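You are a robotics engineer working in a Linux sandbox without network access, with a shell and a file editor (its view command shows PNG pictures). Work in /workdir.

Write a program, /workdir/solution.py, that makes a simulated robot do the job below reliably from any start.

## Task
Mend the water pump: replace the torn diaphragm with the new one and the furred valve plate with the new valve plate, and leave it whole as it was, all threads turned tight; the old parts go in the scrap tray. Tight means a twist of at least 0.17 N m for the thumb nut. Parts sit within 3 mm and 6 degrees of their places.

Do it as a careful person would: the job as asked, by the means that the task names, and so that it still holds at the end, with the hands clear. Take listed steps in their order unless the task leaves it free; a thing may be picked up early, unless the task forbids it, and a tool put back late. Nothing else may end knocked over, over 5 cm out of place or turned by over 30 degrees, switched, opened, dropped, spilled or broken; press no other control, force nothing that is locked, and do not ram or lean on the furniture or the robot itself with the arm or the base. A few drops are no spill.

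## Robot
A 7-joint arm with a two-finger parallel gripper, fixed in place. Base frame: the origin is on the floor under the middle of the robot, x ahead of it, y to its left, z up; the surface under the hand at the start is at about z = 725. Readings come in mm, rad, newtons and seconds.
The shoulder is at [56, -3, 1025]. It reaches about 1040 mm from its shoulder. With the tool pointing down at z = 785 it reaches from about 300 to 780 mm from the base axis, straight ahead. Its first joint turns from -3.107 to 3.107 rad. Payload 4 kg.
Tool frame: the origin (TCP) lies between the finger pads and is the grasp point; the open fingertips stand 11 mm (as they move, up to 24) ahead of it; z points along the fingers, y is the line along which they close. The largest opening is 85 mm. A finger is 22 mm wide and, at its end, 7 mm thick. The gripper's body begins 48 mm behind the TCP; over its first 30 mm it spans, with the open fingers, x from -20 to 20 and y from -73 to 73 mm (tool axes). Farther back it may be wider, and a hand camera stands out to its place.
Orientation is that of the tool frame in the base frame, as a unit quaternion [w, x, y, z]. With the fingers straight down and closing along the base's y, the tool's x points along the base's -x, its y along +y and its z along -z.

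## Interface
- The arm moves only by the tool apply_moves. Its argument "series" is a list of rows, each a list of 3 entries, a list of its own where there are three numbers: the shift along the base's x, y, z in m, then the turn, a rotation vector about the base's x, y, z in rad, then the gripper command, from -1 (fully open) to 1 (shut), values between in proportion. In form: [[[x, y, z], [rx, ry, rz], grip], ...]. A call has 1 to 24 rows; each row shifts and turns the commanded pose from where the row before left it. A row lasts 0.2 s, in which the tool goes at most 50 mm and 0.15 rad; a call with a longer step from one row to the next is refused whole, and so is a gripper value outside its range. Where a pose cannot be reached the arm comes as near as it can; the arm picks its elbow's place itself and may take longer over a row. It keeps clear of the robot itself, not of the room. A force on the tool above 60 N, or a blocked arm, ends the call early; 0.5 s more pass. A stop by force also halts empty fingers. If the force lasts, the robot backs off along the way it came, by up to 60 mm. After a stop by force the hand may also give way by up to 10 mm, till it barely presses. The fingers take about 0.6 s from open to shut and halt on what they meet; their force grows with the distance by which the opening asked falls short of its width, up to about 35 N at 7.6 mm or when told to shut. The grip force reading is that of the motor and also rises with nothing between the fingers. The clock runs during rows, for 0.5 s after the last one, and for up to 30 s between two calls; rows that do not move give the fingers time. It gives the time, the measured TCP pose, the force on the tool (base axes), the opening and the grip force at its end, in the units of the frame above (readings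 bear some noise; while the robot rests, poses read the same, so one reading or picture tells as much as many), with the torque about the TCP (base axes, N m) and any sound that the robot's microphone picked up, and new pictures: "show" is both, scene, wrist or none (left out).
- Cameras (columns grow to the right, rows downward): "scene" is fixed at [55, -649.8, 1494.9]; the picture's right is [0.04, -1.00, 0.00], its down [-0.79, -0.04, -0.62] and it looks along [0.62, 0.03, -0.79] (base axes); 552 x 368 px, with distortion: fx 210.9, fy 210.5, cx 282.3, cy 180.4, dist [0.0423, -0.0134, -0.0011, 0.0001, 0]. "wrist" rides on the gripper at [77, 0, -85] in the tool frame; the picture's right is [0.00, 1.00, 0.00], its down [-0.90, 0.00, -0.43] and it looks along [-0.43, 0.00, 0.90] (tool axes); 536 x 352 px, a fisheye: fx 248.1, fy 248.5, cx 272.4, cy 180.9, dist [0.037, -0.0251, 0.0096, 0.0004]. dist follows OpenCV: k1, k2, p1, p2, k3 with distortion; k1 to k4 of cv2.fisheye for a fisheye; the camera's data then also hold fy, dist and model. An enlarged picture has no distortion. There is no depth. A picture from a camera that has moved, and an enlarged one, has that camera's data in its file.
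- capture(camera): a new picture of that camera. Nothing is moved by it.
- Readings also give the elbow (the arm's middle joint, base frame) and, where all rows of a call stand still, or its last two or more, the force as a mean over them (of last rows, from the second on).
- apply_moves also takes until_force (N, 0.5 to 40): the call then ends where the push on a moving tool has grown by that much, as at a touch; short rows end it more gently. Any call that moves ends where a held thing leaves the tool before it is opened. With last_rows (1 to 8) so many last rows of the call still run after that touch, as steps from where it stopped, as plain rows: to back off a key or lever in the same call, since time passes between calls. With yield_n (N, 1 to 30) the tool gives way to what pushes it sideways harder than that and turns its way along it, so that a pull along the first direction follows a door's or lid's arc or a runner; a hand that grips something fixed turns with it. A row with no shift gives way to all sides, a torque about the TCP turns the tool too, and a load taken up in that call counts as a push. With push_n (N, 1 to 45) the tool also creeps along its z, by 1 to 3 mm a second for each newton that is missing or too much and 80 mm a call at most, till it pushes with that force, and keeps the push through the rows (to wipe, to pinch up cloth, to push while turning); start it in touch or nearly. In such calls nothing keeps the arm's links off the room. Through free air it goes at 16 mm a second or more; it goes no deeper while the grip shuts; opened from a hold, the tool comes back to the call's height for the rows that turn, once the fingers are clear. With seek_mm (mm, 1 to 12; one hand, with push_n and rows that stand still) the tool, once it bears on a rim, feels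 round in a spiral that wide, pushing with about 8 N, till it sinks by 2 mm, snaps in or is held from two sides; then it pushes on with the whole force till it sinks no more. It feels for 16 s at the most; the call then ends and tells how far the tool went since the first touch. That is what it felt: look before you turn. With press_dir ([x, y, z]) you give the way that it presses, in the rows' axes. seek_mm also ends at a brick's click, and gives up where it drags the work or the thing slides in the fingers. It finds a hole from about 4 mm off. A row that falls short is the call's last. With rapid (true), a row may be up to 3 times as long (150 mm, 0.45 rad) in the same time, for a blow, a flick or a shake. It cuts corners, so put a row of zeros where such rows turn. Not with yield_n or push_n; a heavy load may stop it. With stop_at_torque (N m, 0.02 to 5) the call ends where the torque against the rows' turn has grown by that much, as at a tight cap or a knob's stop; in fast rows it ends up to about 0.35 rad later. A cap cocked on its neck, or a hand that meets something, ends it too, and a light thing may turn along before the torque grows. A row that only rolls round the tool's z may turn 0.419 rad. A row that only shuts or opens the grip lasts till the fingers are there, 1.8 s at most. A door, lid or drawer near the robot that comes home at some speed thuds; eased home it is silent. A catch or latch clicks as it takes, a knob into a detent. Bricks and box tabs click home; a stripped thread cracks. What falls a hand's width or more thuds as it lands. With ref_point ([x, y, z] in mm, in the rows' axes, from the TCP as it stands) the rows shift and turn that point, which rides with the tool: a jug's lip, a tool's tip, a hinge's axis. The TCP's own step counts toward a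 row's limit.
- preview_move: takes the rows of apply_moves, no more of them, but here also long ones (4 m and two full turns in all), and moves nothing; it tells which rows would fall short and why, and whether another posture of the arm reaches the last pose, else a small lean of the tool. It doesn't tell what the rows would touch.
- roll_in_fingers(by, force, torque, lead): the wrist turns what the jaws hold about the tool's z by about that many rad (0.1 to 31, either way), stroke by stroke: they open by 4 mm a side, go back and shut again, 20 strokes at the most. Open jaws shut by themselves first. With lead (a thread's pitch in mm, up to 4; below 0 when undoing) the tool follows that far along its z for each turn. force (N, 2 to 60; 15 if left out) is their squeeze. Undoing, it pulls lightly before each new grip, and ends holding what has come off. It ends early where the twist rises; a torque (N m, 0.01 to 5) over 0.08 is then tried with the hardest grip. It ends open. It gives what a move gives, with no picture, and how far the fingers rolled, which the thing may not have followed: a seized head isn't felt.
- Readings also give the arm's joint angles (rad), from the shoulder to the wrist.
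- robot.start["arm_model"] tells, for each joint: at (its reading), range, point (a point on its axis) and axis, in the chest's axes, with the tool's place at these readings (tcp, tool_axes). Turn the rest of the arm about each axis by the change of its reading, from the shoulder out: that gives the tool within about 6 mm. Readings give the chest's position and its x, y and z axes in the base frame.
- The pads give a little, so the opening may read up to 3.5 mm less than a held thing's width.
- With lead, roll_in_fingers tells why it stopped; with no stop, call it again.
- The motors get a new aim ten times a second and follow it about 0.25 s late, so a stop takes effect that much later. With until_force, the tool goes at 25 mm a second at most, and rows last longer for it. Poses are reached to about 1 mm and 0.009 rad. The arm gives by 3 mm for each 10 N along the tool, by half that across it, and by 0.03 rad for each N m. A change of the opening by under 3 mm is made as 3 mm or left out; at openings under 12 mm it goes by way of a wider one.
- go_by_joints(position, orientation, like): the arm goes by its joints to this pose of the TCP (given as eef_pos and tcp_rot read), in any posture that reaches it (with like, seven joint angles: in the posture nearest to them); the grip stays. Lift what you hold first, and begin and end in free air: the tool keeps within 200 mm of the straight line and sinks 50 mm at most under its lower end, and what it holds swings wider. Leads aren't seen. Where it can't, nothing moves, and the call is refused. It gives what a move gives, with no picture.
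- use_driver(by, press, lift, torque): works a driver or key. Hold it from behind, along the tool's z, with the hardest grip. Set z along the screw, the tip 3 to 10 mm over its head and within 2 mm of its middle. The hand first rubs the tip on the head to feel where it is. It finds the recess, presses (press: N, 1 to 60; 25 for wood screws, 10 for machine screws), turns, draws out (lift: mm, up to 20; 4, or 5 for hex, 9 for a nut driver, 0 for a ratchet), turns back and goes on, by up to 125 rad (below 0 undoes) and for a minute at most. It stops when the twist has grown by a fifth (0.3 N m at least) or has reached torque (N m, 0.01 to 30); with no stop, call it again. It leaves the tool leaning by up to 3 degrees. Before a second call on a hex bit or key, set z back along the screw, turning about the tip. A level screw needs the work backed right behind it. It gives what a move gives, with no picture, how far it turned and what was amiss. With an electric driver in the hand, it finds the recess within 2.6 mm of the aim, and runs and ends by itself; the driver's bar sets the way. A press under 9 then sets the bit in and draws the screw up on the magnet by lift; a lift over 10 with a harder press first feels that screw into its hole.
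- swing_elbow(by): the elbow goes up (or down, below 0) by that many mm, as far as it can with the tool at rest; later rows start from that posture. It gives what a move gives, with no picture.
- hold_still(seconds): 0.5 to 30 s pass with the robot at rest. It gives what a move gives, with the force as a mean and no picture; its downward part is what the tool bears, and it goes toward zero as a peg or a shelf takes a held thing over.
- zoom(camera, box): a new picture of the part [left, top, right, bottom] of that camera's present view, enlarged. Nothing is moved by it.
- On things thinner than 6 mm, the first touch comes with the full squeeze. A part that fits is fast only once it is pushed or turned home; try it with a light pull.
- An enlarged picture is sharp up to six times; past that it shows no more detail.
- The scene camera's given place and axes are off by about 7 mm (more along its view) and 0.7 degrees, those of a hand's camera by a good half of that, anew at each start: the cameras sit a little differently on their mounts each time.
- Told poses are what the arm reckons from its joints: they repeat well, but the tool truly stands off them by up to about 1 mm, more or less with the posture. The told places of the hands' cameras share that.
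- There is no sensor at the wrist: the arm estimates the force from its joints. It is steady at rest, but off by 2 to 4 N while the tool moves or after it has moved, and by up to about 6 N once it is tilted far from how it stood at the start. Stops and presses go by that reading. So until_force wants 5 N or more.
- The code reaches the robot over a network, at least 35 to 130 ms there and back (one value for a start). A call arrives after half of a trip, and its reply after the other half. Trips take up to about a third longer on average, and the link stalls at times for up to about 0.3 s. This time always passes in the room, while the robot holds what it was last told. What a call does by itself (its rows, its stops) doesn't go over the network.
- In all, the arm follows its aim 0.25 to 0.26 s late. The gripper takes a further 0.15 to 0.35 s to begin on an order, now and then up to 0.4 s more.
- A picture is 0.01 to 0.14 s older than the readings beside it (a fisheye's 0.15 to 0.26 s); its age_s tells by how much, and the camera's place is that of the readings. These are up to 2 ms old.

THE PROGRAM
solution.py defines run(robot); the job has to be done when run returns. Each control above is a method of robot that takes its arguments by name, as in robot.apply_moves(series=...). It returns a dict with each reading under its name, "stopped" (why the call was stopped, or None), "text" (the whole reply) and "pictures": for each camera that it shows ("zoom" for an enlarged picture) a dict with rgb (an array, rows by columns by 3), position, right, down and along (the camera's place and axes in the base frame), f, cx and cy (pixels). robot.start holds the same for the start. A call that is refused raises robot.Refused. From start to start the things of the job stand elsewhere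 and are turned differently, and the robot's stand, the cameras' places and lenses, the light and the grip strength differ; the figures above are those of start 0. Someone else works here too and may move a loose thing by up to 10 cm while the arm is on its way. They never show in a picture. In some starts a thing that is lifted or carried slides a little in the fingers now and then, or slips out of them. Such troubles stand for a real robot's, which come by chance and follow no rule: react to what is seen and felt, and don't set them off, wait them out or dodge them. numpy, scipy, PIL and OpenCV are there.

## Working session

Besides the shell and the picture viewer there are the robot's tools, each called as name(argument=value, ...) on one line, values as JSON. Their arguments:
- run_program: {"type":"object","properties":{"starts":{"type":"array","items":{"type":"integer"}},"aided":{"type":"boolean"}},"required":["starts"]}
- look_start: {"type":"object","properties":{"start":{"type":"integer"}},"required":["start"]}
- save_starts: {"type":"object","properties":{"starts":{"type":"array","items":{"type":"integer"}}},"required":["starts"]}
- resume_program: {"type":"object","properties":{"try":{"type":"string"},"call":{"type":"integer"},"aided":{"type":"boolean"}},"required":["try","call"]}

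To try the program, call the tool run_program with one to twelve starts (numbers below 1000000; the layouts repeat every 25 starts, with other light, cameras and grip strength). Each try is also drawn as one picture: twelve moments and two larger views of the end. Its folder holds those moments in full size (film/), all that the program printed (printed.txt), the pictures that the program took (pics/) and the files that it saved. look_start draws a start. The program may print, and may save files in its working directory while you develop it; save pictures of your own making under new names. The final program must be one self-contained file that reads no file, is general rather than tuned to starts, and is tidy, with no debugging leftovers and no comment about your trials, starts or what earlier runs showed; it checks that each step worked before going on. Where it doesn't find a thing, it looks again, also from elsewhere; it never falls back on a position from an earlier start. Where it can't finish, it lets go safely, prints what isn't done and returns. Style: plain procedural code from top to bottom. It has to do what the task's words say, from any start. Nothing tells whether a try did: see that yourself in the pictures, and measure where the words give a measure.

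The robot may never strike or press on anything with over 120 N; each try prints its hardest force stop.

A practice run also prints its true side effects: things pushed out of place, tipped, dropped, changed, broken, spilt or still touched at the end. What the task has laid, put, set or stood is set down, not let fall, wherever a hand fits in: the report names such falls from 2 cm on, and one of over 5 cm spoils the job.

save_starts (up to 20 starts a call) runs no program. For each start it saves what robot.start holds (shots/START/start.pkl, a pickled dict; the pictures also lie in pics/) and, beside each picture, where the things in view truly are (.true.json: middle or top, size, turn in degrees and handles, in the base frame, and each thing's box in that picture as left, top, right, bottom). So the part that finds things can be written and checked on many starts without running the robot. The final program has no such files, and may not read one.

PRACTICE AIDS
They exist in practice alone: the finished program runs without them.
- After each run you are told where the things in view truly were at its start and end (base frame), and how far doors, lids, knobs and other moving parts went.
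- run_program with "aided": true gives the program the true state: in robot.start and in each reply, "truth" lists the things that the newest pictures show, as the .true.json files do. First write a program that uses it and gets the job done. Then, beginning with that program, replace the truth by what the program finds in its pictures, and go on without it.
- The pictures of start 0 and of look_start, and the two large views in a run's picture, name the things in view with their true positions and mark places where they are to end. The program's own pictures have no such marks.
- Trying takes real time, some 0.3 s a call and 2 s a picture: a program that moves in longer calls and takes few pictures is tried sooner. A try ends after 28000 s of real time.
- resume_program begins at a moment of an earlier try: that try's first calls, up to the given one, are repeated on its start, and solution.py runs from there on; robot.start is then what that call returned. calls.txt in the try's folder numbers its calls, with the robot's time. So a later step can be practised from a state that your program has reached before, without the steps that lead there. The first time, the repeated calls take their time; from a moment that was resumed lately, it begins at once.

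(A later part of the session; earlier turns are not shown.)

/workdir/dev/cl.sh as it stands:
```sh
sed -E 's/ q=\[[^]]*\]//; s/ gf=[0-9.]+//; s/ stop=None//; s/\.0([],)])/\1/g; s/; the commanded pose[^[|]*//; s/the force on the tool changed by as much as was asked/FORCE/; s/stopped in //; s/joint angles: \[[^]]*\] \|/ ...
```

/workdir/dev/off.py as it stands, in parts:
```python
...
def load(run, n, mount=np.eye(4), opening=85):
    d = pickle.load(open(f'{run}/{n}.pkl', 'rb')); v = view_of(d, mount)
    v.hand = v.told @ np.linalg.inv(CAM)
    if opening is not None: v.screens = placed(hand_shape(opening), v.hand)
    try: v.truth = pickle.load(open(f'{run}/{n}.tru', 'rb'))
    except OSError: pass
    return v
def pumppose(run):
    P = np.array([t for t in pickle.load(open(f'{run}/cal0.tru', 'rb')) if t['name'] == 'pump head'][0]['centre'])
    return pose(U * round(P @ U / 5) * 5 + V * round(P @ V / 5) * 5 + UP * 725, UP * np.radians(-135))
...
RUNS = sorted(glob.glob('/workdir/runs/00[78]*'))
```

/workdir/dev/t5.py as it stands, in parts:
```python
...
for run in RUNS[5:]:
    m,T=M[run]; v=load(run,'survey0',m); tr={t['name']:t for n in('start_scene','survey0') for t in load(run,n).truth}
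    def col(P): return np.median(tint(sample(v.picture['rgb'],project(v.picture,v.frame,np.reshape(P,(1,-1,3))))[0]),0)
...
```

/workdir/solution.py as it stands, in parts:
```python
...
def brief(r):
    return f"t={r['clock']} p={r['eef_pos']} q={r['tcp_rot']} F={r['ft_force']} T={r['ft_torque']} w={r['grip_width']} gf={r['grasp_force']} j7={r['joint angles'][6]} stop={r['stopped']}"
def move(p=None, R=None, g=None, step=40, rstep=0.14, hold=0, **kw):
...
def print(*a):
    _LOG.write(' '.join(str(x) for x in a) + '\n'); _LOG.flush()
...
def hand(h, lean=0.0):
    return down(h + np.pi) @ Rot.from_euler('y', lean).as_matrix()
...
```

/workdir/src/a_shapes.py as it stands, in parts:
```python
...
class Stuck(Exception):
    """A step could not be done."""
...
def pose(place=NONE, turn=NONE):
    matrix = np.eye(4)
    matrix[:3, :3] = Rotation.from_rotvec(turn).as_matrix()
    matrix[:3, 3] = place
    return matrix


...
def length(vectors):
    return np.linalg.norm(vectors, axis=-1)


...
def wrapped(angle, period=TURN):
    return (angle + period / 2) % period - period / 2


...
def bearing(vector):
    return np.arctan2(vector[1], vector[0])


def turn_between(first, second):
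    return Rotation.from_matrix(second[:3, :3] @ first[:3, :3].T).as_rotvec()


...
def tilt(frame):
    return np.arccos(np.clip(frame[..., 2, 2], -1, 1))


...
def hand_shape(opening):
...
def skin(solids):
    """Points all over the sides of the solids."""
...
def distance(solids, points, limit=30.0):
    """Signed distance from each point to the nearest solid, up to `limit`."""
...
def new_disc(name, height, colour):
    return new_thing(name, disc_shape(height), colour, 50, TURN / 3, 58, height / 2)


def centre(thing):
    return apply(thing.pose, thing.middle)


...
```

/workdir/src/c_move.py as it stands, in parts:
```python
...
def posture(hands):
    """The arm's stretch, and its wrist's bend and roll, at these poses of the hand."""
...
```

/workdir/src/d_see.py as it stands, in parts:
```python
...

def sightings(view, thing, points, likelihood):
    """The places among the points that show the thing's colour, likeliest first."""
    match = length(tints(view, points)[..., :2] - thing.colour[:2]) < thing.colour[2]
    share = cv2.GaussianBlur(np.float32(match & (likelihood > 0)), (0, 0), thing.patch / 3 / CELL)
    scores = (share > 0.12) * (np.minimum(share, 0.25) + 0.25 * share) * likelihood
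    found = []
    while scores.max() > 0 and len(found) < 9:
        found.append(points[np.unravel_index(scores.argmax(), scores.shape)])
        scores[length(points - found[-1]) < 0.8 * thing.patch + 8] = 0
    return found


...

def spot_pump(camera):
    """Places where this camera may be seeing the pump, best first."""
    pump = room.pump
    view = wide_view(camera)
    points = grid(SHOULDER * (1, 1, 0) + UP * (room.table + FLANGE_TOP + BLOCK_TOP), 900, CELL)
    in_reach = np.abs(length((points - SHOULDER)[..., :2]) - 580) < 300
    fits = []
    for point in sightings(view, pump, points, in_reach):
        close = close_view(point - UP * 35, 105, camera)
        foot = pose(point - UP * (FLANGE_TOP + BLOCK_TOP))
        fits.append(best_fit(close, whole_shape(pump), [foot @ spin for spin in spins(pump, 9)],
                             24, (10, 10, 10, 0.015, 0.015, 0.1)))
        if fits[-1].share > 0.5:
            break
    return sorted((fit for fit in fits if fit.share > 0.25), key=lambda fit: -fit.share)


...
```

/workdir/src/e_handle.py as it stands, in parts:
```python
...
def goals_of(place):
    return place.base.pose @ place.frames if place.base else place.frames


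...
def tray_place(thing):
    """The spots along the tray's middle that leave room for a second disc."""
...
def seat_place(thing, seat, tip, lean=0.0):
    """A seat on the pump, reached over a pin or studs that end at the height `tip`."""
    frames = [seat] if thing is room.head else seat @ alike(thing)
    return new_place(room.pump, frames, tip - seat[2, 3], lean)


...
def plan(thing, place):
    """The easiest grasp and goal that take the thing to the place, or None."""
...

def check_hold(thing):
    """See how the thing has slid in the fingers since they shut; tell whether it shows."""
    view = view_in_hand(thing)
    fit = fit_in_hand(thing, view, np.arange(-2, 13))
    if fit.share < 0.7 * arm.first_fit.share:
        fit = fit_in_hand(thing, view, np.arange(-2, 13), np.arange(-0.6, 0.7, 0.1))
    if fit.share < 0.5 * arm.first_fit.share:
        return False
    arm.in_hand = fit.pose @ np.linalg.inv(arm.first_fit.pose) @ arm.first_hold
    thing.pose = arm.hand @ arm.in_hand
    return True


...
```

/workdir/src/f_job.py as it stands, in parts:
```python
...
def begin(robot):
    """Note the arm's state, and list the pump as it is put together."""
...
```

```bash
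    raise Stuck(f"the {thing.name} could not be put down")


def fetch(thing, place_for):
    """Take the thing to its place and hold it there, whatever befalls it on the way.

    Where no one grasp suits both ends, it is put down and taken anew in between.
    """
    for _ in range(16):
        try:
            place = place_for(thing)
            if plan(thing, place) and not (thing.askew and place.base is room.pump):
                if not (arm.held or pick(thing, place)):
                    continue
                if bring(thing, place):
                    return
                set_aside(thing)
                if place.base:
                    find_again(place.base)
                continue
            slopes = [slope for slope in (0.0, thing.lying) if plan(thing, spare_place(thing, slope))]
            if not slopes:
                raise Stuck(f"the hand can't get at the {thing.name}")
            if arm.held or pick(thing, spare_place(thing, slopes[0])):
                set_aside(thing, slopes[0])
                lay_flat(thing, room.table, slopes[0] == 0)
        except Slipped:
            find(thing, centre(thing), fallen=True)
    raise Stuck(f"the {thing.name} could not be brought to its place")


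def lay_flat(thing, height, flat=True):
    """Note that the thing, let go, now stands flat at that height, or that it doesn't."""
    thing.askew = not flat
    if flat:
        thing.pose = pose([*thing.pose[:2, 3], height], UP * bearing(thing.pose[:3, 0]))


def find_again(base):
    """Make sure, from higher up, of where the pump or the tray stands."""
    place = centre(base)
    if base is room.tray:
        find(base, place)
        return
    for aside in (np.pi, 1.7, -1.7):
        if look_from(place + 80 * level(bearing(place - SHOULDER) + aside) + UP * 330, place):
            view = close_view(place, 220)
            guesses = [shifted(base.pose, shift, UP * angle) for angle in np.arange(-0.6, 0.7, 0.1)
                       for shift in grid(NONE, 80, 80).reshape(-1, 3)]
            fit = best_fit(view, whole_shape(base), guesses, 40, play_of(base))
            if fit.share > base.sure:
                put(base, fit.pose)
                return
    raise Stuck("the pump is nowhere to be seen")


def move(thing, place_for):
    """Take the thing to its place, let go, and see that it lies there as it should."""
    for _ in range(4):
        fetch(thing, place_for)
        let_go(thing)
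        place = place_for(thing)
        lay_flat(thing, goals_of(place)[0][2, 3])
        if sits(thing, place):
            thing.mounted = place.base is room.pump
            return
    raise Stuck(f"the {thing.name} does not sit in its place")


def sits(thing, place):
    """Look at the thing just let go; tell whether it is level and at its goal."""
    on_pump = place.base is room.pump
    view = close_view(centre(thing), 68 if on_pump else thing.radius + 12)
    if on_pump:
        refresh(room.pump, view)
    fit = best_fit(view, thing.shape, [thing.pose], 8, (3, 3, 2, 0.04, 0.04, 0.1),
                   solids_of(others(thing)))
    if fit.share < thing.sure:
        find(thing, centre(thing), fallen=True)
        return False
    if tilt(fit.pose) > 0.07 or abs(fit.pose[2, 3] - thing.pose[2, 3]) > 2.5:
        thing.pose, thing.askew = fit.pose, True
        return False
    refresh(thing, view)
    if place.base is room.tray:
        return in_tray(thing)
    return not on_pump or any(length((goal - thing.pose)[:3, 3]) < 2.4
                              and length(turn_between(goal, thing.pose)) < 0.07
                              for goal in goals_of(place))


def in_tray(thing):
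    inside = apply(np.linalg.inv(room.tray.pose) @ thing.pose, thing.skin)
    return np.all(np.abs(inside) < (52, 90, 30))


E
cat > src/f_job.py <<'E'
# --------------------------------------------------------------- thumb nuts

def stud_seat(stud, up=0.0):
    """A nut's frame on the pump, `up` mm short of tight."""
    return pose([*CORNERS[stud] * STUD_OFFSET, FLANGE_TOP + BOSS_TOP + up])


def turning_pose(stud, heading):
    """The hand on a stud's axis, with its fingertips just clear of the pump head."""
    height = FLANGE_TOP + BLOCK_TOP + fingertip(25) + 1.8
    return downward(heading, 0, apply(room.pump.pose, np.append(CORNERS[stud] * STUD_OFFSET, height)))


def roll(opening, by):
    """Set the jaws, then roll by up to `by`, as far as the wrist goes; give how far."""
    by = np.clip(by, -WRIST_STOP - arm.roll, WRIST_STOP - arm.roll)
    arm.asked = opening
    path = [shifted(arm.aim, NONE, UP * by * part)
            for part in np.linspace(0, 1, int(abs(by) / 0.41) + 2)]
    if not follow(path + path[-1:] * 3):
        raise Stuck("the hand met something while turning a thumb nut")
    for _ in range(4):
        if length(turn_between(arm.hand, arm.aim)) < 0.06:
            break
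        follow([arm.aim])
    return abs(by)


def unscrew(nut, stud):
    """Turn a nut off its stud, and end holding it."""
    heading = bearing(centre(nut) - SHOULDER) - 2.4
    for _ in range(4):
        travel(shifted(turning_pose(stud, heading), UP * 22), nut.width + 12)
        expected = centre(nut)
        if not watch(room.pump):
            find_again(room.pump)
        elif length(centre(nut) - expected) < 3 and glide(
                shifted(turning_pose(stud, heading), UP), 3.5, until_force=6):
            break
    else:
        raise Stuck("the fingers do not get round a thumb nut")
    settle(turning_pose(stud, heading))
    to_go = (THREAD_TURNS + 0.9) * TURN
    for _ in range(30):
        roll(nut.width + 8, -TURN)
        to_go -= roll(0, to_go)
        if to_go < 0.1:
            start = arm.aim
            if rise(9, 1, until_force=7):
                nut.pose = shifted(room.pump.pose @ stud_seat(stud, THREAD_LENGTH), UP * 9)
                return
            glide(start, 3)
            to_go = 1.8 * TURN
    raise Stuck("a thumb nut does not come off")


def take_off(nut, stud):
    """Unscrew a nut and stand it on the table."""
    unscrew(nut, stud)
    nut.mounted, nut.askew = False, True
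    if not take_hold(nut):
        if arm.opening > nut.width - 7:
            rise(-12, 1.5, until_force=6)
            let_go(nut)
        find(nut, centre(nut), fallen=True)
    move(nut, spare_place)


def mean_twist():
    return np.mean([read(arm.robot.hold_still(seconds=0.5))["ft_torque"][2] for _ in range(8)])


def tighten(nut, stud):
    """Turn down the nut that the hand holds on a stud, till it bears the twist asked for."""
    arm.held, nut.mounted = None, True
    rise(-0.7)
    to_go = (THREAD_TURNS + 0.12) * TURN - roll(0, -TURN)
    set_jaws(nut.width + 8)
    settle(turning_pose(stud, bearing(arm.aim[:3, 0])))
    for _ in range(30):
        if arm.roll - to_go < -WRIST_STOP:
            roll(nut.width + 8, TURN)
        to_go -= roll(0, -to_go)
        if arm.opening < nut.width - 7:
            raise Slipped
        if to_go < 0.1:
            twist = mean_twist()
            set_jaws(nut.width + 8)
            twist -= mean_twist()
            if twist > TIGHT:
                nut.pose, nut.askew = room.pump.pose @ stud_seat(stud), False
                return
            to_go = 0.35 if twist > TIGHT / 2 else 2.0
    raise Stuck("a thumb nut does not get tight")


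def is_down(nut):
    """Whether the nut is seen to bear on the pump head."""
    view = close_view(apply(room.pump.pose, UP * STUD_TOP), 70)
    if not refresh(room.pump, view):
        return False
    fit = best_fit(view, nut.shape, [shifted(nut.pose, UP * up) for up in range(8)], 0,
                   (0.3, 0.3, 3, 0.01, 0.01, 0), solids_of(others(nut)))
    return fit.share > nut.sure - 0.1 and abs(fit.pose[2, 3] - nut.pose[2, 3]) < 2


def put_on(nut, stud):
    """Set a nut on a stud and turn it tight."""
    for _ in range(3):
        fetch(nut, lambda part: seat_place(part, stud_seat(stud, THREAD_LENGTH), STUD_TOP))
        try:
            tighten(nut, stud)
        except Slipped:
            find(nut, centre(nut), fallen=True)
            continue
        let_go(nut)
        if not is_down(nut):
            raise Stuck("a thumb nut is tight without being down")
        return
    raise Stuck("a thumb nut does not stay on its stud")


# ------------------------------------------------------------------ the job

def begin(robot):
    """Note the arm's state, and list the pump as it is put together."""
    vars(arm).update(robot=robot, held=None, asked=WIDEST, mount=np.eye(4))
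    read(robot.start)
    arm.aim = arm.hand
    arm.camera = np.linalg.inv(arm.hand) @ view_of(robot.start["pictures"]["wrist"]).told
    room.things, room.tint = [], np.array([0.15, 0.23, 4.85])
    set_table(ROUGH_TABLE)
    red = (0.66, -0.19, 0.3)
    room.pump = new_thing("pump", MOTOR_SHAPE, red, 30, TURN / 2, sure=0.38, pose=np.eye(4))
    room.head = new_thing("pump head", HEAD_SHAPE, red, 30, TURN / 2, 34, 41.5, sure=0.4,
                          sides=(TURN / 4, -TURN / 4), pose=pose(UP * FLANGE_TOP), mounted=True)
    room.nuts = [new_thing("thumb nut", NUT_SHAPE, (0.1, 0.65, 0.36), 25, 0, 24.5, 20,
                           lying=1.32, pose=stud_seat(stud), mounted=True) for stud in range(4)]
    room.tray = new_thing("scrap tray", TRAY_SHAPE, (0.0, 0.8, 0.28), 130, TURN / 2, sure=0.38)


def scrap(disc, height):
    """Take the uppermost disc out of the pump and lay it in the tray; give its seat."""
    seat = pose(UP * height)
    top = apply(room.pump.pose, UP * height)
    for aside in (np.pi, 1.7, -1.7):
        if not look_from(top + 35 * level(bearing(top - SHOULDER) + aside) + UP * 210, top):
            continue
        disc.pose = room.pump.pose @ seat
        view = close_view(top, 68)
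        if not refresh(room.pump, view):
            find_again(room.pump)
            continue
        fit = best_fit(view, disc.shape, [room.pump.pose @ seat @ spin for spin in spins(disc)], 3,
                       play_of(disc), solids_of(others(disc)))
        if fit.share > disc.sure:
            disc.pose, disc.mounted = fit.pose, True
            spin = bearing(fit.pose[:3, 0]) - bearing(room.pump.pose[:3, 0])
            move(disc, tray_place)
            return pose(UP * height, UP * spin)
    raise Stuck(f"the {disc.name} is not to be seen in the pump")


def mend(to_do):
    """Do the steps of the job, striking each off `to_do` when it is done."""
    new_diaphragm = new_disc("new diaphragm", 10, (0.42, 0.53, 0.25))
    new_plate = new_disc("new valve plate", 12, (-0.72, -0.72, 0.45))
    old_diaphragm = new_disc("torn diaphragm", 10, (-0.14, -0.16, 0.13))
    old_plate = new_disc("furred valve plate", 12, (-0.14, -0.16, 0.13))

    find_pump()
    feel_height()
    calibrate()
    map_table()
    for thing in (room.tray, new_diaphragm, new_plate):
        find(thing, centre(room.pump))
    to_do.pop(0)

    for stud, nut in enumerate(room.nuts):
        take_off(nut, stud)
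    move(room.head, spare_place)
    to_do.pop(0)

    old_diaphragm.pose, old_diaphragm.mounted = room.pump.pose @ pose(UP * FLANGE_TOP), True
    plate_seat = scrap(old_plate, FLANGE_TOP + 10)
    diaphragm_seat = scrap(old_diaphragm, FLANGE_TOP)
    to_do.pop(0)

    move(new_diaphragm, lambda disc: seat_place(disc, diaphragm_seat, PIN_TOP, 0.3))
    move(new_plate, lambda disc: seat_place(disc, plate_seat, PIN_TOP, 0.3))
    to_do.pop(0)

    move(room.head, lambda head: seat_place(head, pose(UP * FLANGE_TOP), STUD_TOP))
    to_do.pop(0)

    for stud, nut in enumerate(room.nuts):
        put_on(nut, stud)
    to_do.pop(0)


def withdraw():
    """Put down what is still held, and take the hand up and clear of the work."""
    thing = arm.held
    try:
        if thing:
            set_aside(thing)
    except (Stuck, Slipped):
        if arm.held:
            arm.held = None
            rise(room.table - arm.aim[2, 3], 3, until_force=6)
    if arm.asked == 0:
        set_jaws(min(WIDEST, arm.opening + 8))
    glide(raised(arm.aim, room.table + 320), 20)


def run(robot):
    to_do = ["find the pump, the new parts and the scrap tray",
             "take off the thumb nuts and the pump head",
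             "lay the old valve plate and diaphragm in the scrap tray",
             "fit the new diaphragm and valve plate",
             "put the pump head back",
             "put the thumb nuts back and turn them tight"]
    begin(robot)
    try:
        mend(to_do)
        print("The pump is mended.")
    except (Stuck, robot.Refused) as trouble:
        print(f"Stopped: {trouble}. Not done: {'; '.join(to_do)}.")
    withdraw()
E
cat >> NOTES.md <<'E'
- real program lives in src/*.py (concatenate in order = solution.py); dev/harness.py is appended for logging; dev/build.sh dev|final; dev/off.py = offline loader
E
wc -l src/*
```

```text
  283 src/a_shapes.py
  149 src/b_fit.py
  143 src/c_move.py
  306 src/d_see.py
  364 src/e_handle.py
  229 src/f_job.py
 1474 total
```

```bash
cd /workdir && ls runs/009_start1/pics; head -c 700 runs/009_start1/pics/*zoom.json | head -30; head -5 runs/009_start1/calls.txt | cut -c1-200
cat > dev/harness.py <<'E'


# ======================================================== development harness
import time as _time, pickle as _pickle, traceback as _tb
_LOG = open('log.txt', 'w'); _H = Record(depth=0, clock=0, calls=0, truth=[], pics=0, t0=_time.time(), picks=0, fits=[], drop=None, dropped=0)
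np.set_printoptions(precision=1, suppress=True, linewidth=200)
def _log(*a):
    _LOG.write(f'{_H.clock:6.0f} #{_H.calls:<4}' + ' ' * _H.depth + ' '.join(str(x) for x in a) + '\n'); _LOG.flush()
class _Robot:
    def __init__(s, r): s.r = r; s.start = r.start; s.Refused = r.Refused; _H.truth = r.start.get('truth', [])
    def __getattr__(s, n):
        def call(**kw):
            r = getattr(s.r, n)(**kw); _H.calls += 1; _H.clock = r.get('clock', _H.clock); _H.truth = r.get('truth', _H.truth)
            if r.get('stopped') and 'as much as was asked' not in r['stopped']: _log('!STOP', r['stopped'][:150], r.get('ft_force'))
            for k in r:
                if any(w in k for w in ('sound', 'heard', 'microphone', 'thud')): _log('!SOUND', k, r[k])
            if 'ft_force' in r and length(np.array(r['ft_force'])) > 16: _log('!FORCE', r['ft_force'], r['eef_pos'])
            for p in r.get('pictures', {}).values(): p['call'] = _H.calls
            return r
        return call
def _true(thing):
    if thing.pose is None: return 'nopose'
    name = {'pump': 'pump motor', 'scrap tray': 'scrap'}.get(thing.name, thing.name); c = centre(thing)
    ts = [t for t in _H.truth if t['name'] == name]
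    s = f'at{c} tilt{np.degrees(tilt(thing.pose)):.0f}'
    if not ts: return s
    t = min(ts, key=lambda t: length(np.array(t.get('centre', t.get('top'))) - c)); e = c - t.get('centre', t.get('top'))
    y = np.degrees(wrapped(bearing(thing.pose[:3, 0]) - np.radians(t['yaw']), thing.period)) if thing.period else 0
    return s + f" err{e} dyaw{y:.1f} truetilt{t.get('tilt')}"
def _fmt(x):
    if isinstance(x, Record): return getattr(x, 'name', None) or (f'fit{x.share:.2f}' if hasattr(x, 'share') else '')
    if isinstance(x, (float, np.floating)): return f'{x:.2f}'
    if isinstance(x, (bool, np.bool_, int, str)): return str(x)
    if isinstance(x, np.ndarray) and x.shape == (3,): return str(x)
    if isinstance(x, list) and len(x) < 14: return '[' + ' '.join(_fmt(y) for y in x) + ']'
    return ''
def _hand():
    return f'hand{arm.hand[:3, 3]} lean{180 - np.degrees(tilt(arm.hand)):.0f} j7={arm.roll:.2f} w={arm.opening}'
def _wrap(name, enter=False, extra=None):
    f = globals()[name]
    def g(*a, **k):
        if enter: _log('>', name, *[_fmt(x) for x in a])
        _H.depth += 1; t = _time.time(); n = len(_H.fits)
        try: r = f(*a, **k)
        except Exception as e: _H.depth -= 1; _log('<', name, 'RAISED', repr(e), _hand()); raise
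        _H.depth -= 1
        th = [x for x in a if isinstance(x, Record) and hasattr(x, 'name')]
        _log('<' if enter else '-', name, *[_fmt(x) for x in a], '=', _fmt(r), *([_true(th[0])] if th and name not in ('plan', 'fits_at', 'sightings') else []), extra(r, *a) if extra else '', '' if enter or name == 'fits_at' else ' '.join(_H.fits[n:]), f'{_time.time() - t:.0f}s' if _time.time() - t > 6 else '')
        return r
    globals()[name] = g
_best_fit = best_fit
def best_fit(view, *a, **k):
    r = _best_fit(view, *a, **k); _H.fits.append(f"q{r.share:.2f}@{view.picture.get('call')}")
    with open('fits.pkl', 'ab') as f: _pickle.dump((view.picture.get('call'), view.frame, arm.opening, a[0], a[1][:1], a[2:], k, r, _H.truth), f)
    return r
def _plan_info(r, thing, place):
    if not r: return 'NONE'
    a, b = thing.pose @ r.grasp, r.goal @ r.grasp
    return f'lean {180 - np.degrees(tilt(a)):.0f}>{180 - np.degrees(tilt(b)):.0f} roll {posture(a)[2]:.1f}>{posture(b)[2]:.1f} goal{r.goal[:3, 3]}'
for _n in ('find_pump', 'find', 'take_off', 'move', 'scrap', 'put_on', 'pick', 'bring', 'set_aside', 'find_again', 'unscrew', 'tighten', 'withdraw'): _wrap(_n, True)
for _n in ('spot_pump', 'fits_at', 'refresh', 'sits', 'is_down', 'check_hold', 'mean_twist'): _wrap(_n)
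for _n in ('lower', 'take_hold', 'lift'): _wrap(_n, extra=lambda r, *a: _hand())
_wrap('plan', extra=_plan_info)
_wrap('feel_height', extra=lambda r: f'table {room.table:.1f}')
_wrap('calibrate', extra=lambda r: f'{_true(room.pump)} mount {arm.mount[:3, 3]} {np.degrees(turn_between(np.eye(4), arm.mount)) * 10}')
def _map_info(r):
    im = np.dstack([np.clip(room.space * 2, 0, 255), room.top * 100, (distance(room.furniture[1:], room.cells + UP * 10) < 0) * 255]).astype(np.uint8); cv2.imwrite('map.png', im)
    return [(s.frame[:3, 3], s.half, round(np.degrees(bearing(s.frame[:3, 0])))) for s in room.furniture[1:]], [(t['centre'], t['yaw']) for t in _H.truth if t['name'] == 'leaflet']
_wrap('map_table', extra=_map_info)
_run = run
def run(robot):
    try: _run(_Robot(robot))
    except Exception: _log(_tb.format_exc()); print('CRASH', _tb.format_exc()[-300:])
    _log('END', f'{_time.time() - _H.t0:.0f}s real')
E
cat > dev/build.sh <<'E'
cd /workdir
if [ "$1" = final ]; then cat src/*.py > solution.py; else cat src/*.py dev/harness.py $2 > solution.py; fi
python3 -m py_compile solution.py
E
cat > dev/x_short.py <<'E'
def take_off(nut, stud):
    a, b = room.things[7:9]
    move(a, tray_place); move(b, tray_place)
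    raise Stuck('short test')
E
sh dev/build.sh dev dev/x_short.py
cd dev && cat > t6.py <<'E'
from off import *
import off, json
class Fake: pass
for s in range(12):
    r=Fake(); r.start=pickle.load(open(f'/workdir/shots/{s}/start.pkl','rb')); begin(r)
    run=[x for x in RUNS if '008' in x and int(x.split('start')[1])%25==s][0]
    tr={t['name']:t for n in('start_scene','survey0','survey1','survey2') for t in pickle.load(open(f'{run}/{n}.tru','rb'))}
    put(room.pump,pumppose(run)); t=tr['scrap']; room.tray.pose=pose(np.array(t['top'])-4*UP,UP*np.radians(t['yaw']))
    for x in [room.head]+room.nuts: x.pose=None
    ds=[]
    for n,h in(('new diaphragm',10),('new valve plate',12)):
        d=new_disc(n,h,None); t=tr[n]; d.pose=pose([*t['centre'][:2],725],UP*np.radians(t['yaw'])); ds.append(d)
    def info(th,pl):
        t0=time.time(); c=plan(th,pl)
        if not c: return f'NONE {time.time()-t0:.1f}s'
        a,b=th.pose@c.grasp,c.goal@c.grasp; return f'{180-np.degrees(tilt(a)):.0f}deg r{posture(a)[2]:.1f}>{posture(b)[2]:.1f} {time.time()-t0:.1f}s'
    out=[info(d,seat_place(d,pose(UP*(82+10*k)),PIN_TOP,.3)) for k,d in enumerate(ds)]
    for h,z in((12,92),(10,82)):
        o=new_disc('old',h,None); o.pose=room.pump.pose@pose(UP*z); pl=tray_place(o); out.append(info(o,pl)); c=plan(o,pl); o.pose=c.goal if c else goals_of(pl)[0]
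    print(s,' | '.join(out))
print(len(skin(hand_shape(70))))
E
python3 t6.py
```

```text
000_scene.json
000_scene.png
000_wrist.json
000_wrist.png
002_zoom.json
002_zoom.png
003_zoom.json
003_zoom.png
007_wrist.json
007_wrist.png
==> runs/009_start1/pics/002_zoom.json <==
{"position": [356.2, -603.6, 988.4], "right": [-0.8976, -0.4408, -0.001], "down": [-0.3975, 0.8083, 0.4343], "along": [-0.1906, 0.3902, -0.9008], "f": 595.8, "cx": 269.0, "cy": 199.7, "age_s": 0.166}
==> runs/009_start1/pics/003_zoom.json <==
{"position": [398.4, -646.6, 1334.1], "right": [0.905, 0.4255, 0.0], "down": [0.3778, -0.8036, -0.4599], "along": [-0.1957, 0.4162, -0.888], "f": 616.7, "cx": 310.5, "cy": 106.0, "age_s": 0.097}1 3.4 s apply_moves
2 3.5 s zoom
3 3.8 s zoom
4 4.0 s preview_move
5 4.1 s preview_move
0 0deg r-0.1>0.1 0.1s | 15deg r-0.5>0.1 0.1s | 0deg r-0.2>0.5 0.3s | 10deg r0.1>-0.0 0.2s
1 0deg r0.8>0.3 0.1s | 0deg r-0.5>0.3 0.1s | 5deg r0.3>0.2 0.2s | 10deg r0.3>0.1 0.1s
2 0deg r-0.1>0.3 0.1s | 0deg r-0.8>0.6 0.1s | 0deg r0.0>-0.1 0.2s | 10deg r0.4>0.5 0.1s
3 0deg r-0.4>0.1 0.1s | 0deg r0.5>-0.2 0.1s | 5deg r0.1>0.0 0.2s | 10deg r0.1>1.1 0.3s
4 0deg r0.3>0.4 0.1s | 0deg r0.4>0.1 0.1s | 0deg r0.1>0.0 0.2s | 10deg r0.5>0.6 0.1s
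5 0deg r-0.9>0.2 0.1s | NONE 0.1s | 10deg r0.3>0.2 0.2s | 20deg r0.4>0.1 0.2s
6 0deg r-0.4>0.4 0.1s | 0deg r-0.1>0.1 0.1s | 5deg r0.4>0.3 0.2s | 10deg r0.5>-0.1 0.1s
7 0deg r0.2>0.1 0.1s | 0deg r-0.3>0.1 0.1s | 0deg r-0.1>0.1 0.2s | 0deg r0.1>0.6 0.2s
8 0deg r-0.9>0.2 0.1s | 0deg r-0.4>0.2 0.1s | 0deg r-0.0>-0.0 0.2s | 0deg r0.2>0.7 0.2s
9 0deg r0.1>0.3 0.1s | 0deg r0.7>0.1 0.1s | 0deg r0.1>-0.0 0.2s | 5deg r0.4>0.5 0.2s
10 0deg r-0.3>0.1 0.1s | 0deg r0.2>-0.1 0.1s | 0deg r-0.1>0.1 0.2s | 0deg r0.1>0.7 0.2s
11 0deg r-0.5>0.3 0.1s | 5deg r-0.0>0.3 0.1s | 0deg r0.0>-0.1 0.2s | 10deg r0.4>0.5 0.1s
1770
```

```bash
cd /workdir && sh dev/build.sh dev
```

```text
(no output)
```

run_program(starts=[0,5,28], aided=true)

```text
start 0: the program ran to its end; ended at 1494 s after 783 calls; force stops 0; side effects: none; picture: runs/010_start0/film.png
truly, at the start (base frame, mm): new diaphragm middle [389.0, -599.0, 730.0], turned -156.0 degrees; new valve plate middle [450.0, -671.0, 731.0], turned -175.0 degrees; pump head middle [470.0, -499.0, 832.0], turned -135.0 degrees; thumb nut middle [470.0, -456.0, 852.0], turned -135.0 degrees; thumb nut middle [513.0, -499.0, 852.0], turned -135.0 degrees; thumb nut middle [428.0, -499.0, 852.0], turned -135.0 degrees; thumb nut middle [470.0, -541.0, 852.0], turned -135.0 degrees; scrap top [258.0, -711.0, 729.0], turned -135.0 degrees; pump motor middle [470.0, -499.0, 788.0], turned -135.0 degrees
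truly, at the end (base frame, mm): pump head middle [470.0, -498.0, 832.0], turned -136.0 degrees; thumb nut middle [471.0, -455.0, 852.0], turned 46.0 degrees; thumb nut middle [448.0, -321.0, 737.0], turned -110.0 degrees; thumb nut middle [530.0, -309.0, 737.0], turned 80.0 degrees; thumb nut middle [295.0, -472.0, 737.0], turned -111.0 degrees; torn diaphragm middle [270.0, -723.0, 734.0], turned -165.0 degrees; furred valve plate middle [223.0, -675.0, 735.0], turned -135.0 degrees; scrap top [258.0, -711.0, 729.0], turned -135.0 degrees; pump motor middle [470.0, -497.0, 788.0], turned -136.0 degrees; leaflet middle [606.0, -813.0, 858.0], turned -139.0 degrees
Stopped: a thumb nut does not get tight. Not done: put the thumb nuts back and turn them tight.

start 5: the program ran to its end; ended at 2010 s after 1142 calls; force stops 0; side effects: none; picture: runs/010_start5/film.png
truly, at the start (base frame, mm): new diaphragm middle [274.0, -629.0, 730.0], turned 30.0 degrees; new valve plate middle [429.0, -728.0, 731.0], turned -124.0 degrees; pump head middle [400.0, -569.0, 832.0], turned -135.0 degrees; thumb nut middle [400.0, -527.0, 852.0], turned -135.0 degrees; thumb nut middle [442.0, -569.0, 852.0], turned -135.0 degrees; thumb nut middle [357.0, -569.0, 852.0], turned -135.0 degrees; thumb nut middle [400.0, -612.0, 852.0], turned -135.0 degrees; scrap top [187.0, -781.0, 729.0], turned -135.0 degrees
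truly, at the end (base frame, mm): pump head middle [400.0, -570.0, 832.0], turned -135.0 degrees; thumb nut middle [400.0, -526.0, 852.0], turned 57.0 degrees; thumb nut middle [462.0, -379.0, 737.0], turned -78.0 degrees; thumb nut middle [229.0, -519.0, 737.0], turned 112.0 degrees; thumb nut middle [400.0, -611.0, 852.0], turned -141.0 degrees; torn diaphragm middle [200.0, -795.0, 734.0], turned -165.0 degrees; furred valve plate middle [153.0, -747.0, 735.0], turned -165.0 degrees; scrap top [187.0, -781.0, 729.0], turned -135.0 degrees; pump motor middle [400.0, -569.0, 788.0], turned -135.0 degrees; leaflet middle [560.0, -858.0, 858.0], turned -130.0 degrees; scrap tray middle [187.0, -781.0, 739.0], turned -135.0 degrees
Stopped: a thumb nut does not get tight. Not done: put the thumb nuts back and turn them tight.

start 28: the program ran to its end; ended at 1929 s after 1090 calls; force stops 0; side effects: none; picture: runs/010_start28/film.png
truly, at the start (base frame, mm): new diaphragm middle [188.0, -549.0, 730.0], turned 49.0 degrees; new valve plate middle [560.0, -361.0, 731.0], turned 155.0 degrees; pump head middle [435.0, -463.0, 832.0], turned -135.0 degrees; thumb nut middle [435.0, -421.0, 852.0], turned -135.0 degrees; thumb nut middle [477.0, -463.0, 852.0], turned -135.0 degrees; thumb nut middle [392.0, -463.0, 852.0], turned -135.0 degrees; thumb nut middle [435.0, -506.0, 852.0], turned -135.0 degrees; scrap top [330.0, -673.0, 729.0], turned 97.0 degrees
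truly, at the end (base frame, mm): pump head middle [436.0, -464.0, 832.0], turned -135.0 degrees; thumb nut middle [436.0, -421.0, 852.0], turned 162.0 degrees; thumb nut middle [489.0, -293.0, 737.0], turned 99.0 degrees; thumb nut middle [328.0, -323.0, 737.0], turned -131.0 degrees; thumb nut middle [435.0, -506.0, 852.0], turned 70.0 degrees; torn diaphragm middle [380.0, -667.0, 734.0], turned -98.0 degrees; furred valve plate middle [313.0, -676.0, 735.0], turned -157.0 degrees; scrap top [330.0, -673.0, 729.0], turned 97.0 degrees; pump motor middle [436.0, -463.0, 788.0], turned -135.0 degrees; leaflet middle [564.0, -757.0, 858.0], turned -135.0 degrees; scrap tray middle [330.0, -673.0, 739.0], turned 97.0 degrees
Stopped: a thumb nut does not get tight. Not done: put the thumb nuts back and turn them tight.
```

```bash
cd /workdir && cat > dev/lg.sh <<'E'
sed -E 's/ +/ /g; s/\[ /[/g; s/\. /.0 /g; s/ \]/]/g; s/ tilt0//; s/ truetilt0//; s/ dyaw0.0//; s/thumb nut/nut/; s/ = True/ ok/; s/ lean0//'
E
cat runs/010_start0/log.txt | sh dev/lg.sh | cut -c1-170 | awk 'NR<42 || NR>100' | grep -v '> \(bring\|pick\|move\)\|< \(bring\|pick\)\|- plan' | head -150
```

```text
 0 #0 > find_pump
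 0 #2 - spot_pump scene = [fit0.69] q0.69@2 7s
 9 #5 - spot_pump wrist = [fit0.75] q0.75@5 
 9 #5 < find_pump = 16s
 24 #10 - feel_height = table 725.3 44s
 51 #28 - calibrate = at[470.3 -498.6 788.3] err[0.3 0.4 0.3] dyaw-0.3 mount [-0.9 1.5 5.6] [1.4 0.2 -3.6] q0.72@14 q0.75@18 q0.76@21 q0.77@25 q0.74@28 22s
 61 #33 - map_table = ([(array([592.2, -805.5, 852.5]), array([20., 227., 150.]), -49)], [([606.0, -813.0, 858.0], -139.0)]) 7s
 61 #33 > find scrap tray [470.3 -498.6 788.3]
 64 #36 - fits_at scrap tray [260.3 -706.1 739.3] False = [fit0.78] 
 64 #36 < find scrap tray [470.3 -498.6 788.3] = at[257.5 -710.8 739.7] err[-0.5 0.2 10.7] dyaw-0.4 truetiltNone 
 64 #36 > find new diaphragm [470.3 -498.6 788.3]
 66 #39 - fits_at new diaphragm [390.3 -596.1 730.3] False = [fit0.94] 
 66 #39 < find new diaphragm [470.3 -498.6 788.3] = at[388.3 -600.1 730.1] err[-0.7 -1.1 0.1] dyaw-0.7 
 66 #39 > find new valve plate [470.3 -498.6 788.3]
 68 #42 - fits_at new valve plate [450.3 -676.1 731.3] False = [fit0.94] 
 68 #42 < find new valve plate [470.3 -498.6 788.3] = at[449.3 -672.7 731.1] err[-0.7 -1.7 0.1] dyaw-0.0 
 68 #42 > take_off nut 0
 68 #42 > unscrew nut 0
 74 #44 - refresh pump ok at[470.1 -498.9 788.4] err[0.1 0.1 0.4] dyaw-0.3 q0.55@44 
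 185 #68 < unscrew nut 0 = at[470.4 -456.3 867.8] err[-0.6 -0.3 0.8] 233s
 186 #70 - take_hold nut ok at[470.4 -456.3 867.8] err[-0.6 -0.3 0.8] hand[470.6 -456.4 891.8] j7=1.86 w=24.8 q0.75@70 q0.73@70 
 192 #73 - check_hold nut ok at[599.9 -376.7 751.8] err[-0.1 0.3 -0.2] q0.77@73 
 197 #76 - lower nut 4 ok at[600.1 -376.0 737.5] err[0.1 1.0 -0.5] hand[599.5 -376.1 762.1] j7=-0.25 w=24.8 
 199 #79 - refresh nut ok at[600.4 -376.5 737.8] err[0.4 0.5 0.8] q0.65@79 
 199 #79 - sits nut ok at[600.4 -376.5 737.8] err[0.4 0.5 0.8] q0.68@79 q0.65@79 
 199 #79 < move nut = at[600.4 -376.5 737.8] err[0.4 0.5 0.8] 17s
 199 #79 < take_off nut 0 = at[600.4 -376.5 737.8] err[0.4 0.5 0.8] 253s
 199 #79 > take_off nut 1
 199 #79 > unscrew nut 1
 206 #82 - refresh pump ok at[470.5 -498.7 788.2] err[0.5 0.3 0.2] dyaw-0.2 q0.68@82 
 328 #106 < unscrew nut 1 = at[470.4 -541.0 867.8] err[0.4 0.0 0.8] 257s
 329 #108 - take_hold nut ok at[470.4 -541.0 867.8] err[0.4 0.0 0.8] hand[470.0 -541.1 891.1] lean1 j7=-1.26 w=24.5 q0.76@108 q0.77@108 
 650 #221 - sits pump head ok at[648.7 -264.2 749.8] err[-0.3 -0.2 -0.2] dyaw-0.4 q0.63@221 q0.64@221 
 650 #221 < move pump head = at[648.7 -264.2 749.8] err[-0.3 -0.2 -0.2] dyaw-0.4 31s
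 650 #221 > scrap furred valve plate 92.00
 655 #224 - refresh pump ok at[470.1 -498.6 788.6] err[0.1 -0.6 0.6] dyaw-0.5 q0.84@224 
 658 #226 - refresh furred valve plate ok at[470.2 -498.0 823.4] err[0.2 0.0 0.4] dyaw-0.4 q0.78@226 
 666 #232 - take_hold furred valve plate ok at[470.2 -498.0 823.4] err[0.2 0.0 0.4] dyaw-0.4 hand[470.4 -497.9 838.5] j7=-0.08 w=58.0 q0.68@232 q0.71@232 
 669 #233 - lift furred valve plate ok at[470.8 -498.1 861.1] err[0.8 -0.1 0.1] dyaw-0.4 hand[470.4 -498.4 876.1] j7=-0.07 w=58.0 
 674 #236 - refresh scrap tray ok at[258.2 -710.2 739.9] err[0.2 0.8 10.9] dyaw-0.2 truetiltNone q0.61@236 
 674 #237 - check_hold furred valve plate ok at[222.4 -675.2 772.5] err[0.4 0.8 -0.5] dyaw-0.3 q0.74@237 
 681 #239 - lower furred valve plate 24 ok at[222.7 -674.7 735.7] err[0.7 0.3 0.7] dyaw-0.4 truetilt1 hand[222.4 -674.9 750.7] lean1 j7=0.40 w=58.0 6s
 683 #242 - refresh furred valve plate ok at[222.3 -675.1 735.3] err[0.3 -0.1 0.3] dyaw-0.3 q0.75@242 
 683 #242 - sits furred valve plate ok at[222.3 -675.1 735.3] err[0.3 -0.1 0.3] dyaw-0.3 q0.78@242 q0.75@242 
 683 #242 < move furred valve plate = at[222.3 -675.1 735.3] err[0.3 -0.1 0.3] dyaw-0.3 32s
 683 #242 < scrap furred valve plate 92.00 = at[222.3 -675.1 735.3] err[0.3 -0.1 0.3] dyaw-0.3 36s
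 683 #242 > scrap torn diaphragm 82.00
 688 #245 - refresh pump ok at[470.2 -498.4 788.6] err[0.2 -0.4 0.6] dyaw-0.4 q0.74@245 
 691 #247 - refresh torn diaphragm ok at[470.1 -498.1 812.2] err[0.1 -0.1 0.2] dyaw-0.5 q0.89@247 
 699 #252 - take_hold torn diaphragm ok at[470.1 -498.1 812.2] err[0.1 0.9 0.2] dyaw-0.5 hand[469.6 -497.5 829.4] lean10 j7=-0.02 w=55.5 q0.57@252 q0.66@252 
 703 #253 - lift torn diaphragm ok at[470.2 -498.6 859.3] err[0.2 0.4 0.3] dyaw0.3 hand[469.6 -497.9 876.9] lean10 j7=-0.01 w=55.5 
 708 #256 - refresh scrap tray ok at[258.5 -710.6 739.6] err[0.5 0.4 10.6] dyaw-0.2 truetiltNone q0.60@256 
 708 #257 - check_hold torn diaphragm ok at[269.7 -722.3 772.5] err[0.7 0.7 -0.5] dyaw0.2 q0.70@257 
 715 #260 - lower torn diaphragm 24 ok at[270.6 -723.0 733.5] tilt1 err[-0.4 1.0 -0.5] dyaw-0.2 hand[270.3 -722.3 751.6] lean11 j7=-0.07 w=55.5 8s
 718 #263 - refresh torn diaphragm ok at[270.9 -722.5 734.1] err[0.9 0.5 0.1] dyaw-0.7 q0.80@263 
 718 #263 - sits torn diaphragm ok at[270.9 -722.5 734.1] err[0.9 0.5 0.1] dyaw-0.7 q0.83@263 q0.80@263 
 718 #263 < move torn diaphragm = at[270.9 -722.5 734.1] err[0.9 0.5 0.1] dyaw-0.7 33s
 718 #263 < scrap torn diaphragm 82.00 = at[270.9 -722.5 734.1] err[0.9 0.5 0.1] dyaw-0.7 38s
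 722 #266 - refresh new diaphragm ok at[388.9 -599.1 730.0] err[-0.1 -0.1 -0.0] dyaw-0.7 q0.92@266 
 732 #275 - take_hold new diaphragm ok at[388.9 -599.1 730.0] err[-0.1 -0.1 -0.0] dyaw-0.7 hand[389.3 -599.1 745.2] j7=-0.13 w=55.5 q0.61@275 q0.74@275 
 734 #276 - lift new diaphragm ok at[389.1 -598.2 738.9] err[0.1 0.8 -0.1] dyaw-0.1 hand[389.3 -598.8 754.2] j7=-0.13 w=55.5 
 738 #279 - refresh pump ok at[470.4 -497.9 788.4] err[0.4 0.1 0.4] dyaw-0.3 q0.60@279 
 738 #280 - check_hold new diaphragm ok at[469.8 -497.9 844.4] tilt1 err[-0.2 1.1 0.4] dyaw0.3 q0.75@280 
 745 #283 - lower new diaphragm 18.00 ok at[470.2 -497.9 812.6] err[0.2 1.1 0.6] dyaw-0.2 hand[470.6 -498.4 827.8] j7=0.01 w=55.5 7s
 748 #286 - refresh pump ok at[470.3 -498.2 788.4] err[0.3 -0.2 0.4] dyaw-0.4 q0.72@286 
 748 #286 - refresh new diaphragm ok at[470.5 -498.2 812.1] err[-0.5 -0.2 0.1] dyaw-0.6 q0.89@286 
 748 #286 - sits new diaphragm ok at[470.5 -498.2 812.1] err[-0.5 -0.2 0.1] dyaw-0.6 q0.72@286 q0.90@286 q0.89@286 
 748 #286 < move new diaphragm = at[470.5 -498.2 812.1] err[-0.5 -0.2 0.1] dyaw-0.6 30s
 752 #288 - refresh new valve plate ok at[450.2 -670.5 731.0] err[0.2 0.5 -0.0] dyaw-0.1 q0.94@288 
 758 #293 - take_hold new valve plate ok at[450.2 -670.5 731.0] err[-0.8 0.5 -0.0] dyaw-0.1 hand[450.6 -670.4 747.1] lean15 j7=-0.53 w=58.0 q0.92@293 q0.94@293 
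 759 #294 - lift new valve plate ok at[451.1 -669.8 737.8] err[0.1 0.2 -0.2] dyaw0.3 hand[450.5 -669.4 753.9] lean15 j7=-0.52 w=58.0 
 764 #297 - refresh pump ok at[470.4 -498.1 788.3] err[0.4 -0.1 0.3] dyaw-0.3 q0.72@297 
 764 #298 - check_hold new valve plate ok at[470.2 -497.0 845.4] err[0.2 1.0 0.4] dyaw-0.3 q0.90@298 
 768 #300 - lower new valve plate 8.00 ok at[471.4 -498.0 823.0] err[0.4 1.0 -0.0] dyaw-0.3 hand[470.8 -498.0 839.0] lean15 j7=-0.02 w=58.0 
 771 #303 - refresh pump ok at[470.3 -498.1 788.3] err[0.3 -0.1 0.3] dyaw-0.4 q0.77@303 
 771 #303 - refresh new valve plate ok at[470.7 -498.2 822.7] err[-0.3 0.8 -0.3] dyaw-0.3 q0.79@303 
 771 #303 - sits new valve plate ok at[470.7 -498.2 822.7] err[-0.3 0.8 -0.3] dyaw-0.3 q0.77@303 q0.85@303 q0.79@303 
 771 #303 < move new valve plate = at[470.7 -498.2 822.7] err[-0.3 0.8 -0.3] dyaw-0.3 25s
 776 #305 - refresh pump head ok at[648.7 -264.1 749.8] err[-0.3 -0.1 -0.2] dyaw-0.4 q0.66@305 
 782 #311 - take_hold pump head ok at[648.7 -264.1 749.8] err[-0.3 -0.1 -0.2] dyaw-0.4 hand[648.4 -263.8 782.5] j7=-0.21 w=34.1 q0.55@311 q0.59@311 
 784 #312 - lift pump head ok at[649.5 -264.2 757.8] err[0.5 0.8 -0.2] dyaw-0.3 hand[648.9 -264.4 790.6] j7=-0.20 w=34.1 
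 788 #315 - refresh pump ok at[470.6 -498.2 788.5] err[0.6 -0.2 0.5] dyaw-0.4 q0.53@315 
 788 #316 - check_hold pump head ok at[469.6 -497.8 889.9] err[0.6 0.2 -0.1] dyaw-0.2 q0.58@316 
 800 #320 - lower pump head 44.00 ok at[470.8 -498.2 831.9] err[0.8 0.8 -0.1] dyaw0.4 hand[470.3 -498.3 864.7] j7=0.02 w=34.1 16s
 802 #323 - refresh pump ok at[470.4 -498.3 788.7] err[0.4 -0.3 0.7] dyaw-0.4 q0.65@323 
 802 #323 - refresh pump head ok at[470.7 -498.9 831.8] err[0.7 0.1 -0.2] q0.68@323 
 802 #323 - sits pump head ok at[470.7 -498.9 831.8] err[0.7 0.1 -0.2] q0.65@323 q0.71@323 q0.68@323 
 802 #323 < move pump head = at[470.7 -498.9 831.8] err[0.7 0.1 -0.2] 39s
 802 #323 > put_on nut 0
 806 #325 - refresh nut ok at[600.0 -376.4 737.8] err[0.0 0.6 0.8] q0.70@325 
 812 #330 - take_hold nut ok at[600.0 -376.4 737.8] err[0.0 0.6 -0.2] hand[600.5 -376.5 762.0] j7=-0.30 w=24.8 q0.66@330 q0.66@330 
 814 #331 - lift nut ok at[600.3 -376.2 745.2] err[0.3 0.8 0.2] hand[600.3 -376.7 769.5] j7=-0.30 w=24.8 
 817 #334 - refresh pump ok at[470.2 -498.1 788.7] err[0.2 -0.1 0.7] dyaw-0.4 q0.66@334 
 817 #335 - check_hold nut ok at[470.4 -455.2 878.2] tilt1 err[-0.6 0.8 0.2] q0.74@335 
 822 #338 - lower nut 5.00 ok at[470.2 -454.7 858.0] err[0.2 1.3 -0.0] hand[471.0 -455.8 882.8] lean1 j7=-0.02 w=24.8 8s
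 822 #338 > tighten nut 0
 933 #367 - mean_twist = 0.18 24s
 944 #376 - mean_twist = 0.14 
 956 #385 - mean_twist = -0.15 21s
 966 #394 - mean_twist = -0.05 
 984 #404 - mean_twist = 0.28 23s
 994 #413 - mean_twist = 0.13 
 1005 #422 - mean_twist = -0.10 19s
 1015 #431 - mean_twist = -0.07 
 1028 #440 - mean_twist = -0.04 23s
 1038 #449 - mean_twist = -0.03 
 1055 #459 - mean_twist = 0.02 24s
 1066 #468 - mean_twist = -0.11 
 1077 #477 - mean_twist = -0.17 24s
 1087 #486 - mean_twist = -0.11 
 1100 #495 - mean_twist = 0.06 25s
 1111 #504 - mean_twist = 0.08 
 1128 #514 - mean_twist = 0.10 27s
 1138 #523 - mean_twist = 0.11 
 1151 #532 - mean_twist = -0.10 24s
 1161 #541 - mean_twist = -0.05 
 1178 #551 - mean_twist = 0.02 27s
 1188 #560 - mean_twist = 0.04 
 1201 #569 - mean_twist = 0.01 24s
 1212 #578 - mean_twist = 0.01 
 1228 #588 - mean_twist = -0.20 25s
 1239 #597 - mean_twist = -0.02 
 1252 #606 - mean_twist = -0.14 23s
 1262 #615 - mean_twist = -0.07 
 1279 #625 - mean_twist = -0.03 27s
 1290 #634 - mean_twist = 0.02 
 1302 #643 - mean_twist = -0.15 24s
 1313 #652 - mean_twist = -0.00 
 1330 #662 - mean_twist = -0.11 26s
 1340 #671 - mean_twist = -0.05 
 1353 #680 - mean_twist = -0.04 22s
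 1363 #689 - mean_twist = 0.10 
 1380 #699 - mean_twist = -0.16 26s
 1390 #708 - mean_twist = -0.09 
 1403 #717 - mean_twist = -0.09 23s
 1413 #726 - mean_twist = -0.06 
 1430 #736 - mean_twist = -0.11 26s
 1441 #745 - mean_twist = -0.04 
 1454 #754 - mean_twist = -0.16 27s
 1464 #763 - mean_twist = -0.14 
 1481 #773 - mean_twist = -0.05 28s
 1492 #782 - mean_twist = 0.05 
 1492 #782 < tighten RAISED Stuck('a nut does not get tight') hand[471.4 -455.5 883.0] j7=0.59 w=32.5
 1492 #782 < put_on RAISED Stuck('a nut does not get tight') hand[471.4 -455.5 883.0] j7=0.59 w=32.5
 1492 #782 > withdraw
 1494 #783 < withdraw = 
 1494 #783 END 2445s real
```

```bash
cd /workdir && for s in 5 28; do grep 'mean_twist\|< tighten' runs/010_start$s/log.txt | awk '/mean_twist/{printf "%s ",$6; n++; if(n%2==0) printf "| "} /tighten/{print "END"}'; grep '!\|False\|NONE\|is_down\|END' runs/010_start$s/log.txt | sh dev/lg.sh | cut -c1-200; done
```

```text
0.17 0.04 | 0.20 0.00 | -0.08 0.07 | 0.22 0.15 | -0.09 -0.08 | 0.02 0.09 | -0.01 -0.02 | 0.16 0.11 | 0.04 0.06 | 0.13 0.05 | -0.07 -0.04 | 0.11 0.07 | -0.06 -0.01 | 0.20 0.02 | 0.23 -0.04 | END
0.21 0.11 | -0.08 -0.02 | 0.09 0.13 | 0.14 0.13 | -0.01 0.23 | -0.09 -0.04 | 0.10 0.12 | 0.20 0.18 | 0.06 0.05 | 0.14 0.14 | 0.12 0.19 | 0.14 0.02 | 0.33 0.17 | 0.09 0.21 | 0.08 0.09 | 0.10 0.09 | 0.03 0.04 | 0.15 0.13 | 0.05 0.07 | 0.11 0.10 | 0.14 0.12 | 0.13 0.05 | 0.18 0.13 | 0.12 0.02 | END
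 62 #36 - fits_at scrap tray [191.8 -776.7 738.9] False = [fit0.77] 
 64 #39 - fits_at new diaphragm [279.3 -621.7 729.9] False = [fit0.91] 
 66 #42 - fits_at new valve plate [431.8 -731.7 730.9] False = [fit0.93] 
 744 #287 - plan new valve plate = NONE 
 1294 #664 - is_down nut ok at[399.7 -526.0 852.7] err[-0.3 0.0 0.7] q0.56@664 q0.60@664 
 2010 #1142END 3366s real
0.16 -0.01 | -0.01 -0.01 | 0.04 -0.07 | 0.09 0.06 | 0.07 0.02 | -0.07 -0.05 | 0.01 -0.11 | -0.10 -0.03 | -0.06 -0.06 | 0.01 -0.12 | -0.08 -0.04 | -0.07 0.07 | 0.18 -0.11 | END
-0.09 0.02 | -0.01 -0.04 | -0.03 -0.08 | 0.11 0.10 | -0.20 0.11 | 0.07 0.09 | -0.16 -0.04 | -0.21 -0.13 | -0.08 0.02 | -0.12 0.09 | -0.19 0.03 | 0.02 0.01 | 0.06 -0.01 | 0.02 0.02 | -0.04 -0.15 | -0.02 -0.04 | 0.12 0.01 | 0.13 0.10 | -0.17 0.03 | -0.10 0.08 | -0.06 -0.03 | -0.02 0.04 | -0.12 0.08 | END
 66 #37 - fits_at scrap tray [340.9 -667.6 739.5] False = [fit0.89] 
 68 #40 - fits_at new diaphragm [195.9 -535.1 730.5] False = [fit0.91] 
 70 #43 - fits_at new valve plate [565.9 -360.1 731.5] False = [fit0.93] 
 1237 #627 - is_down nut ok at[436.5 -420.0 853.5] err[1.5 1.0 1.5] q0.60@627 q0.61@627 
 1929 #1090END 3167s real
```

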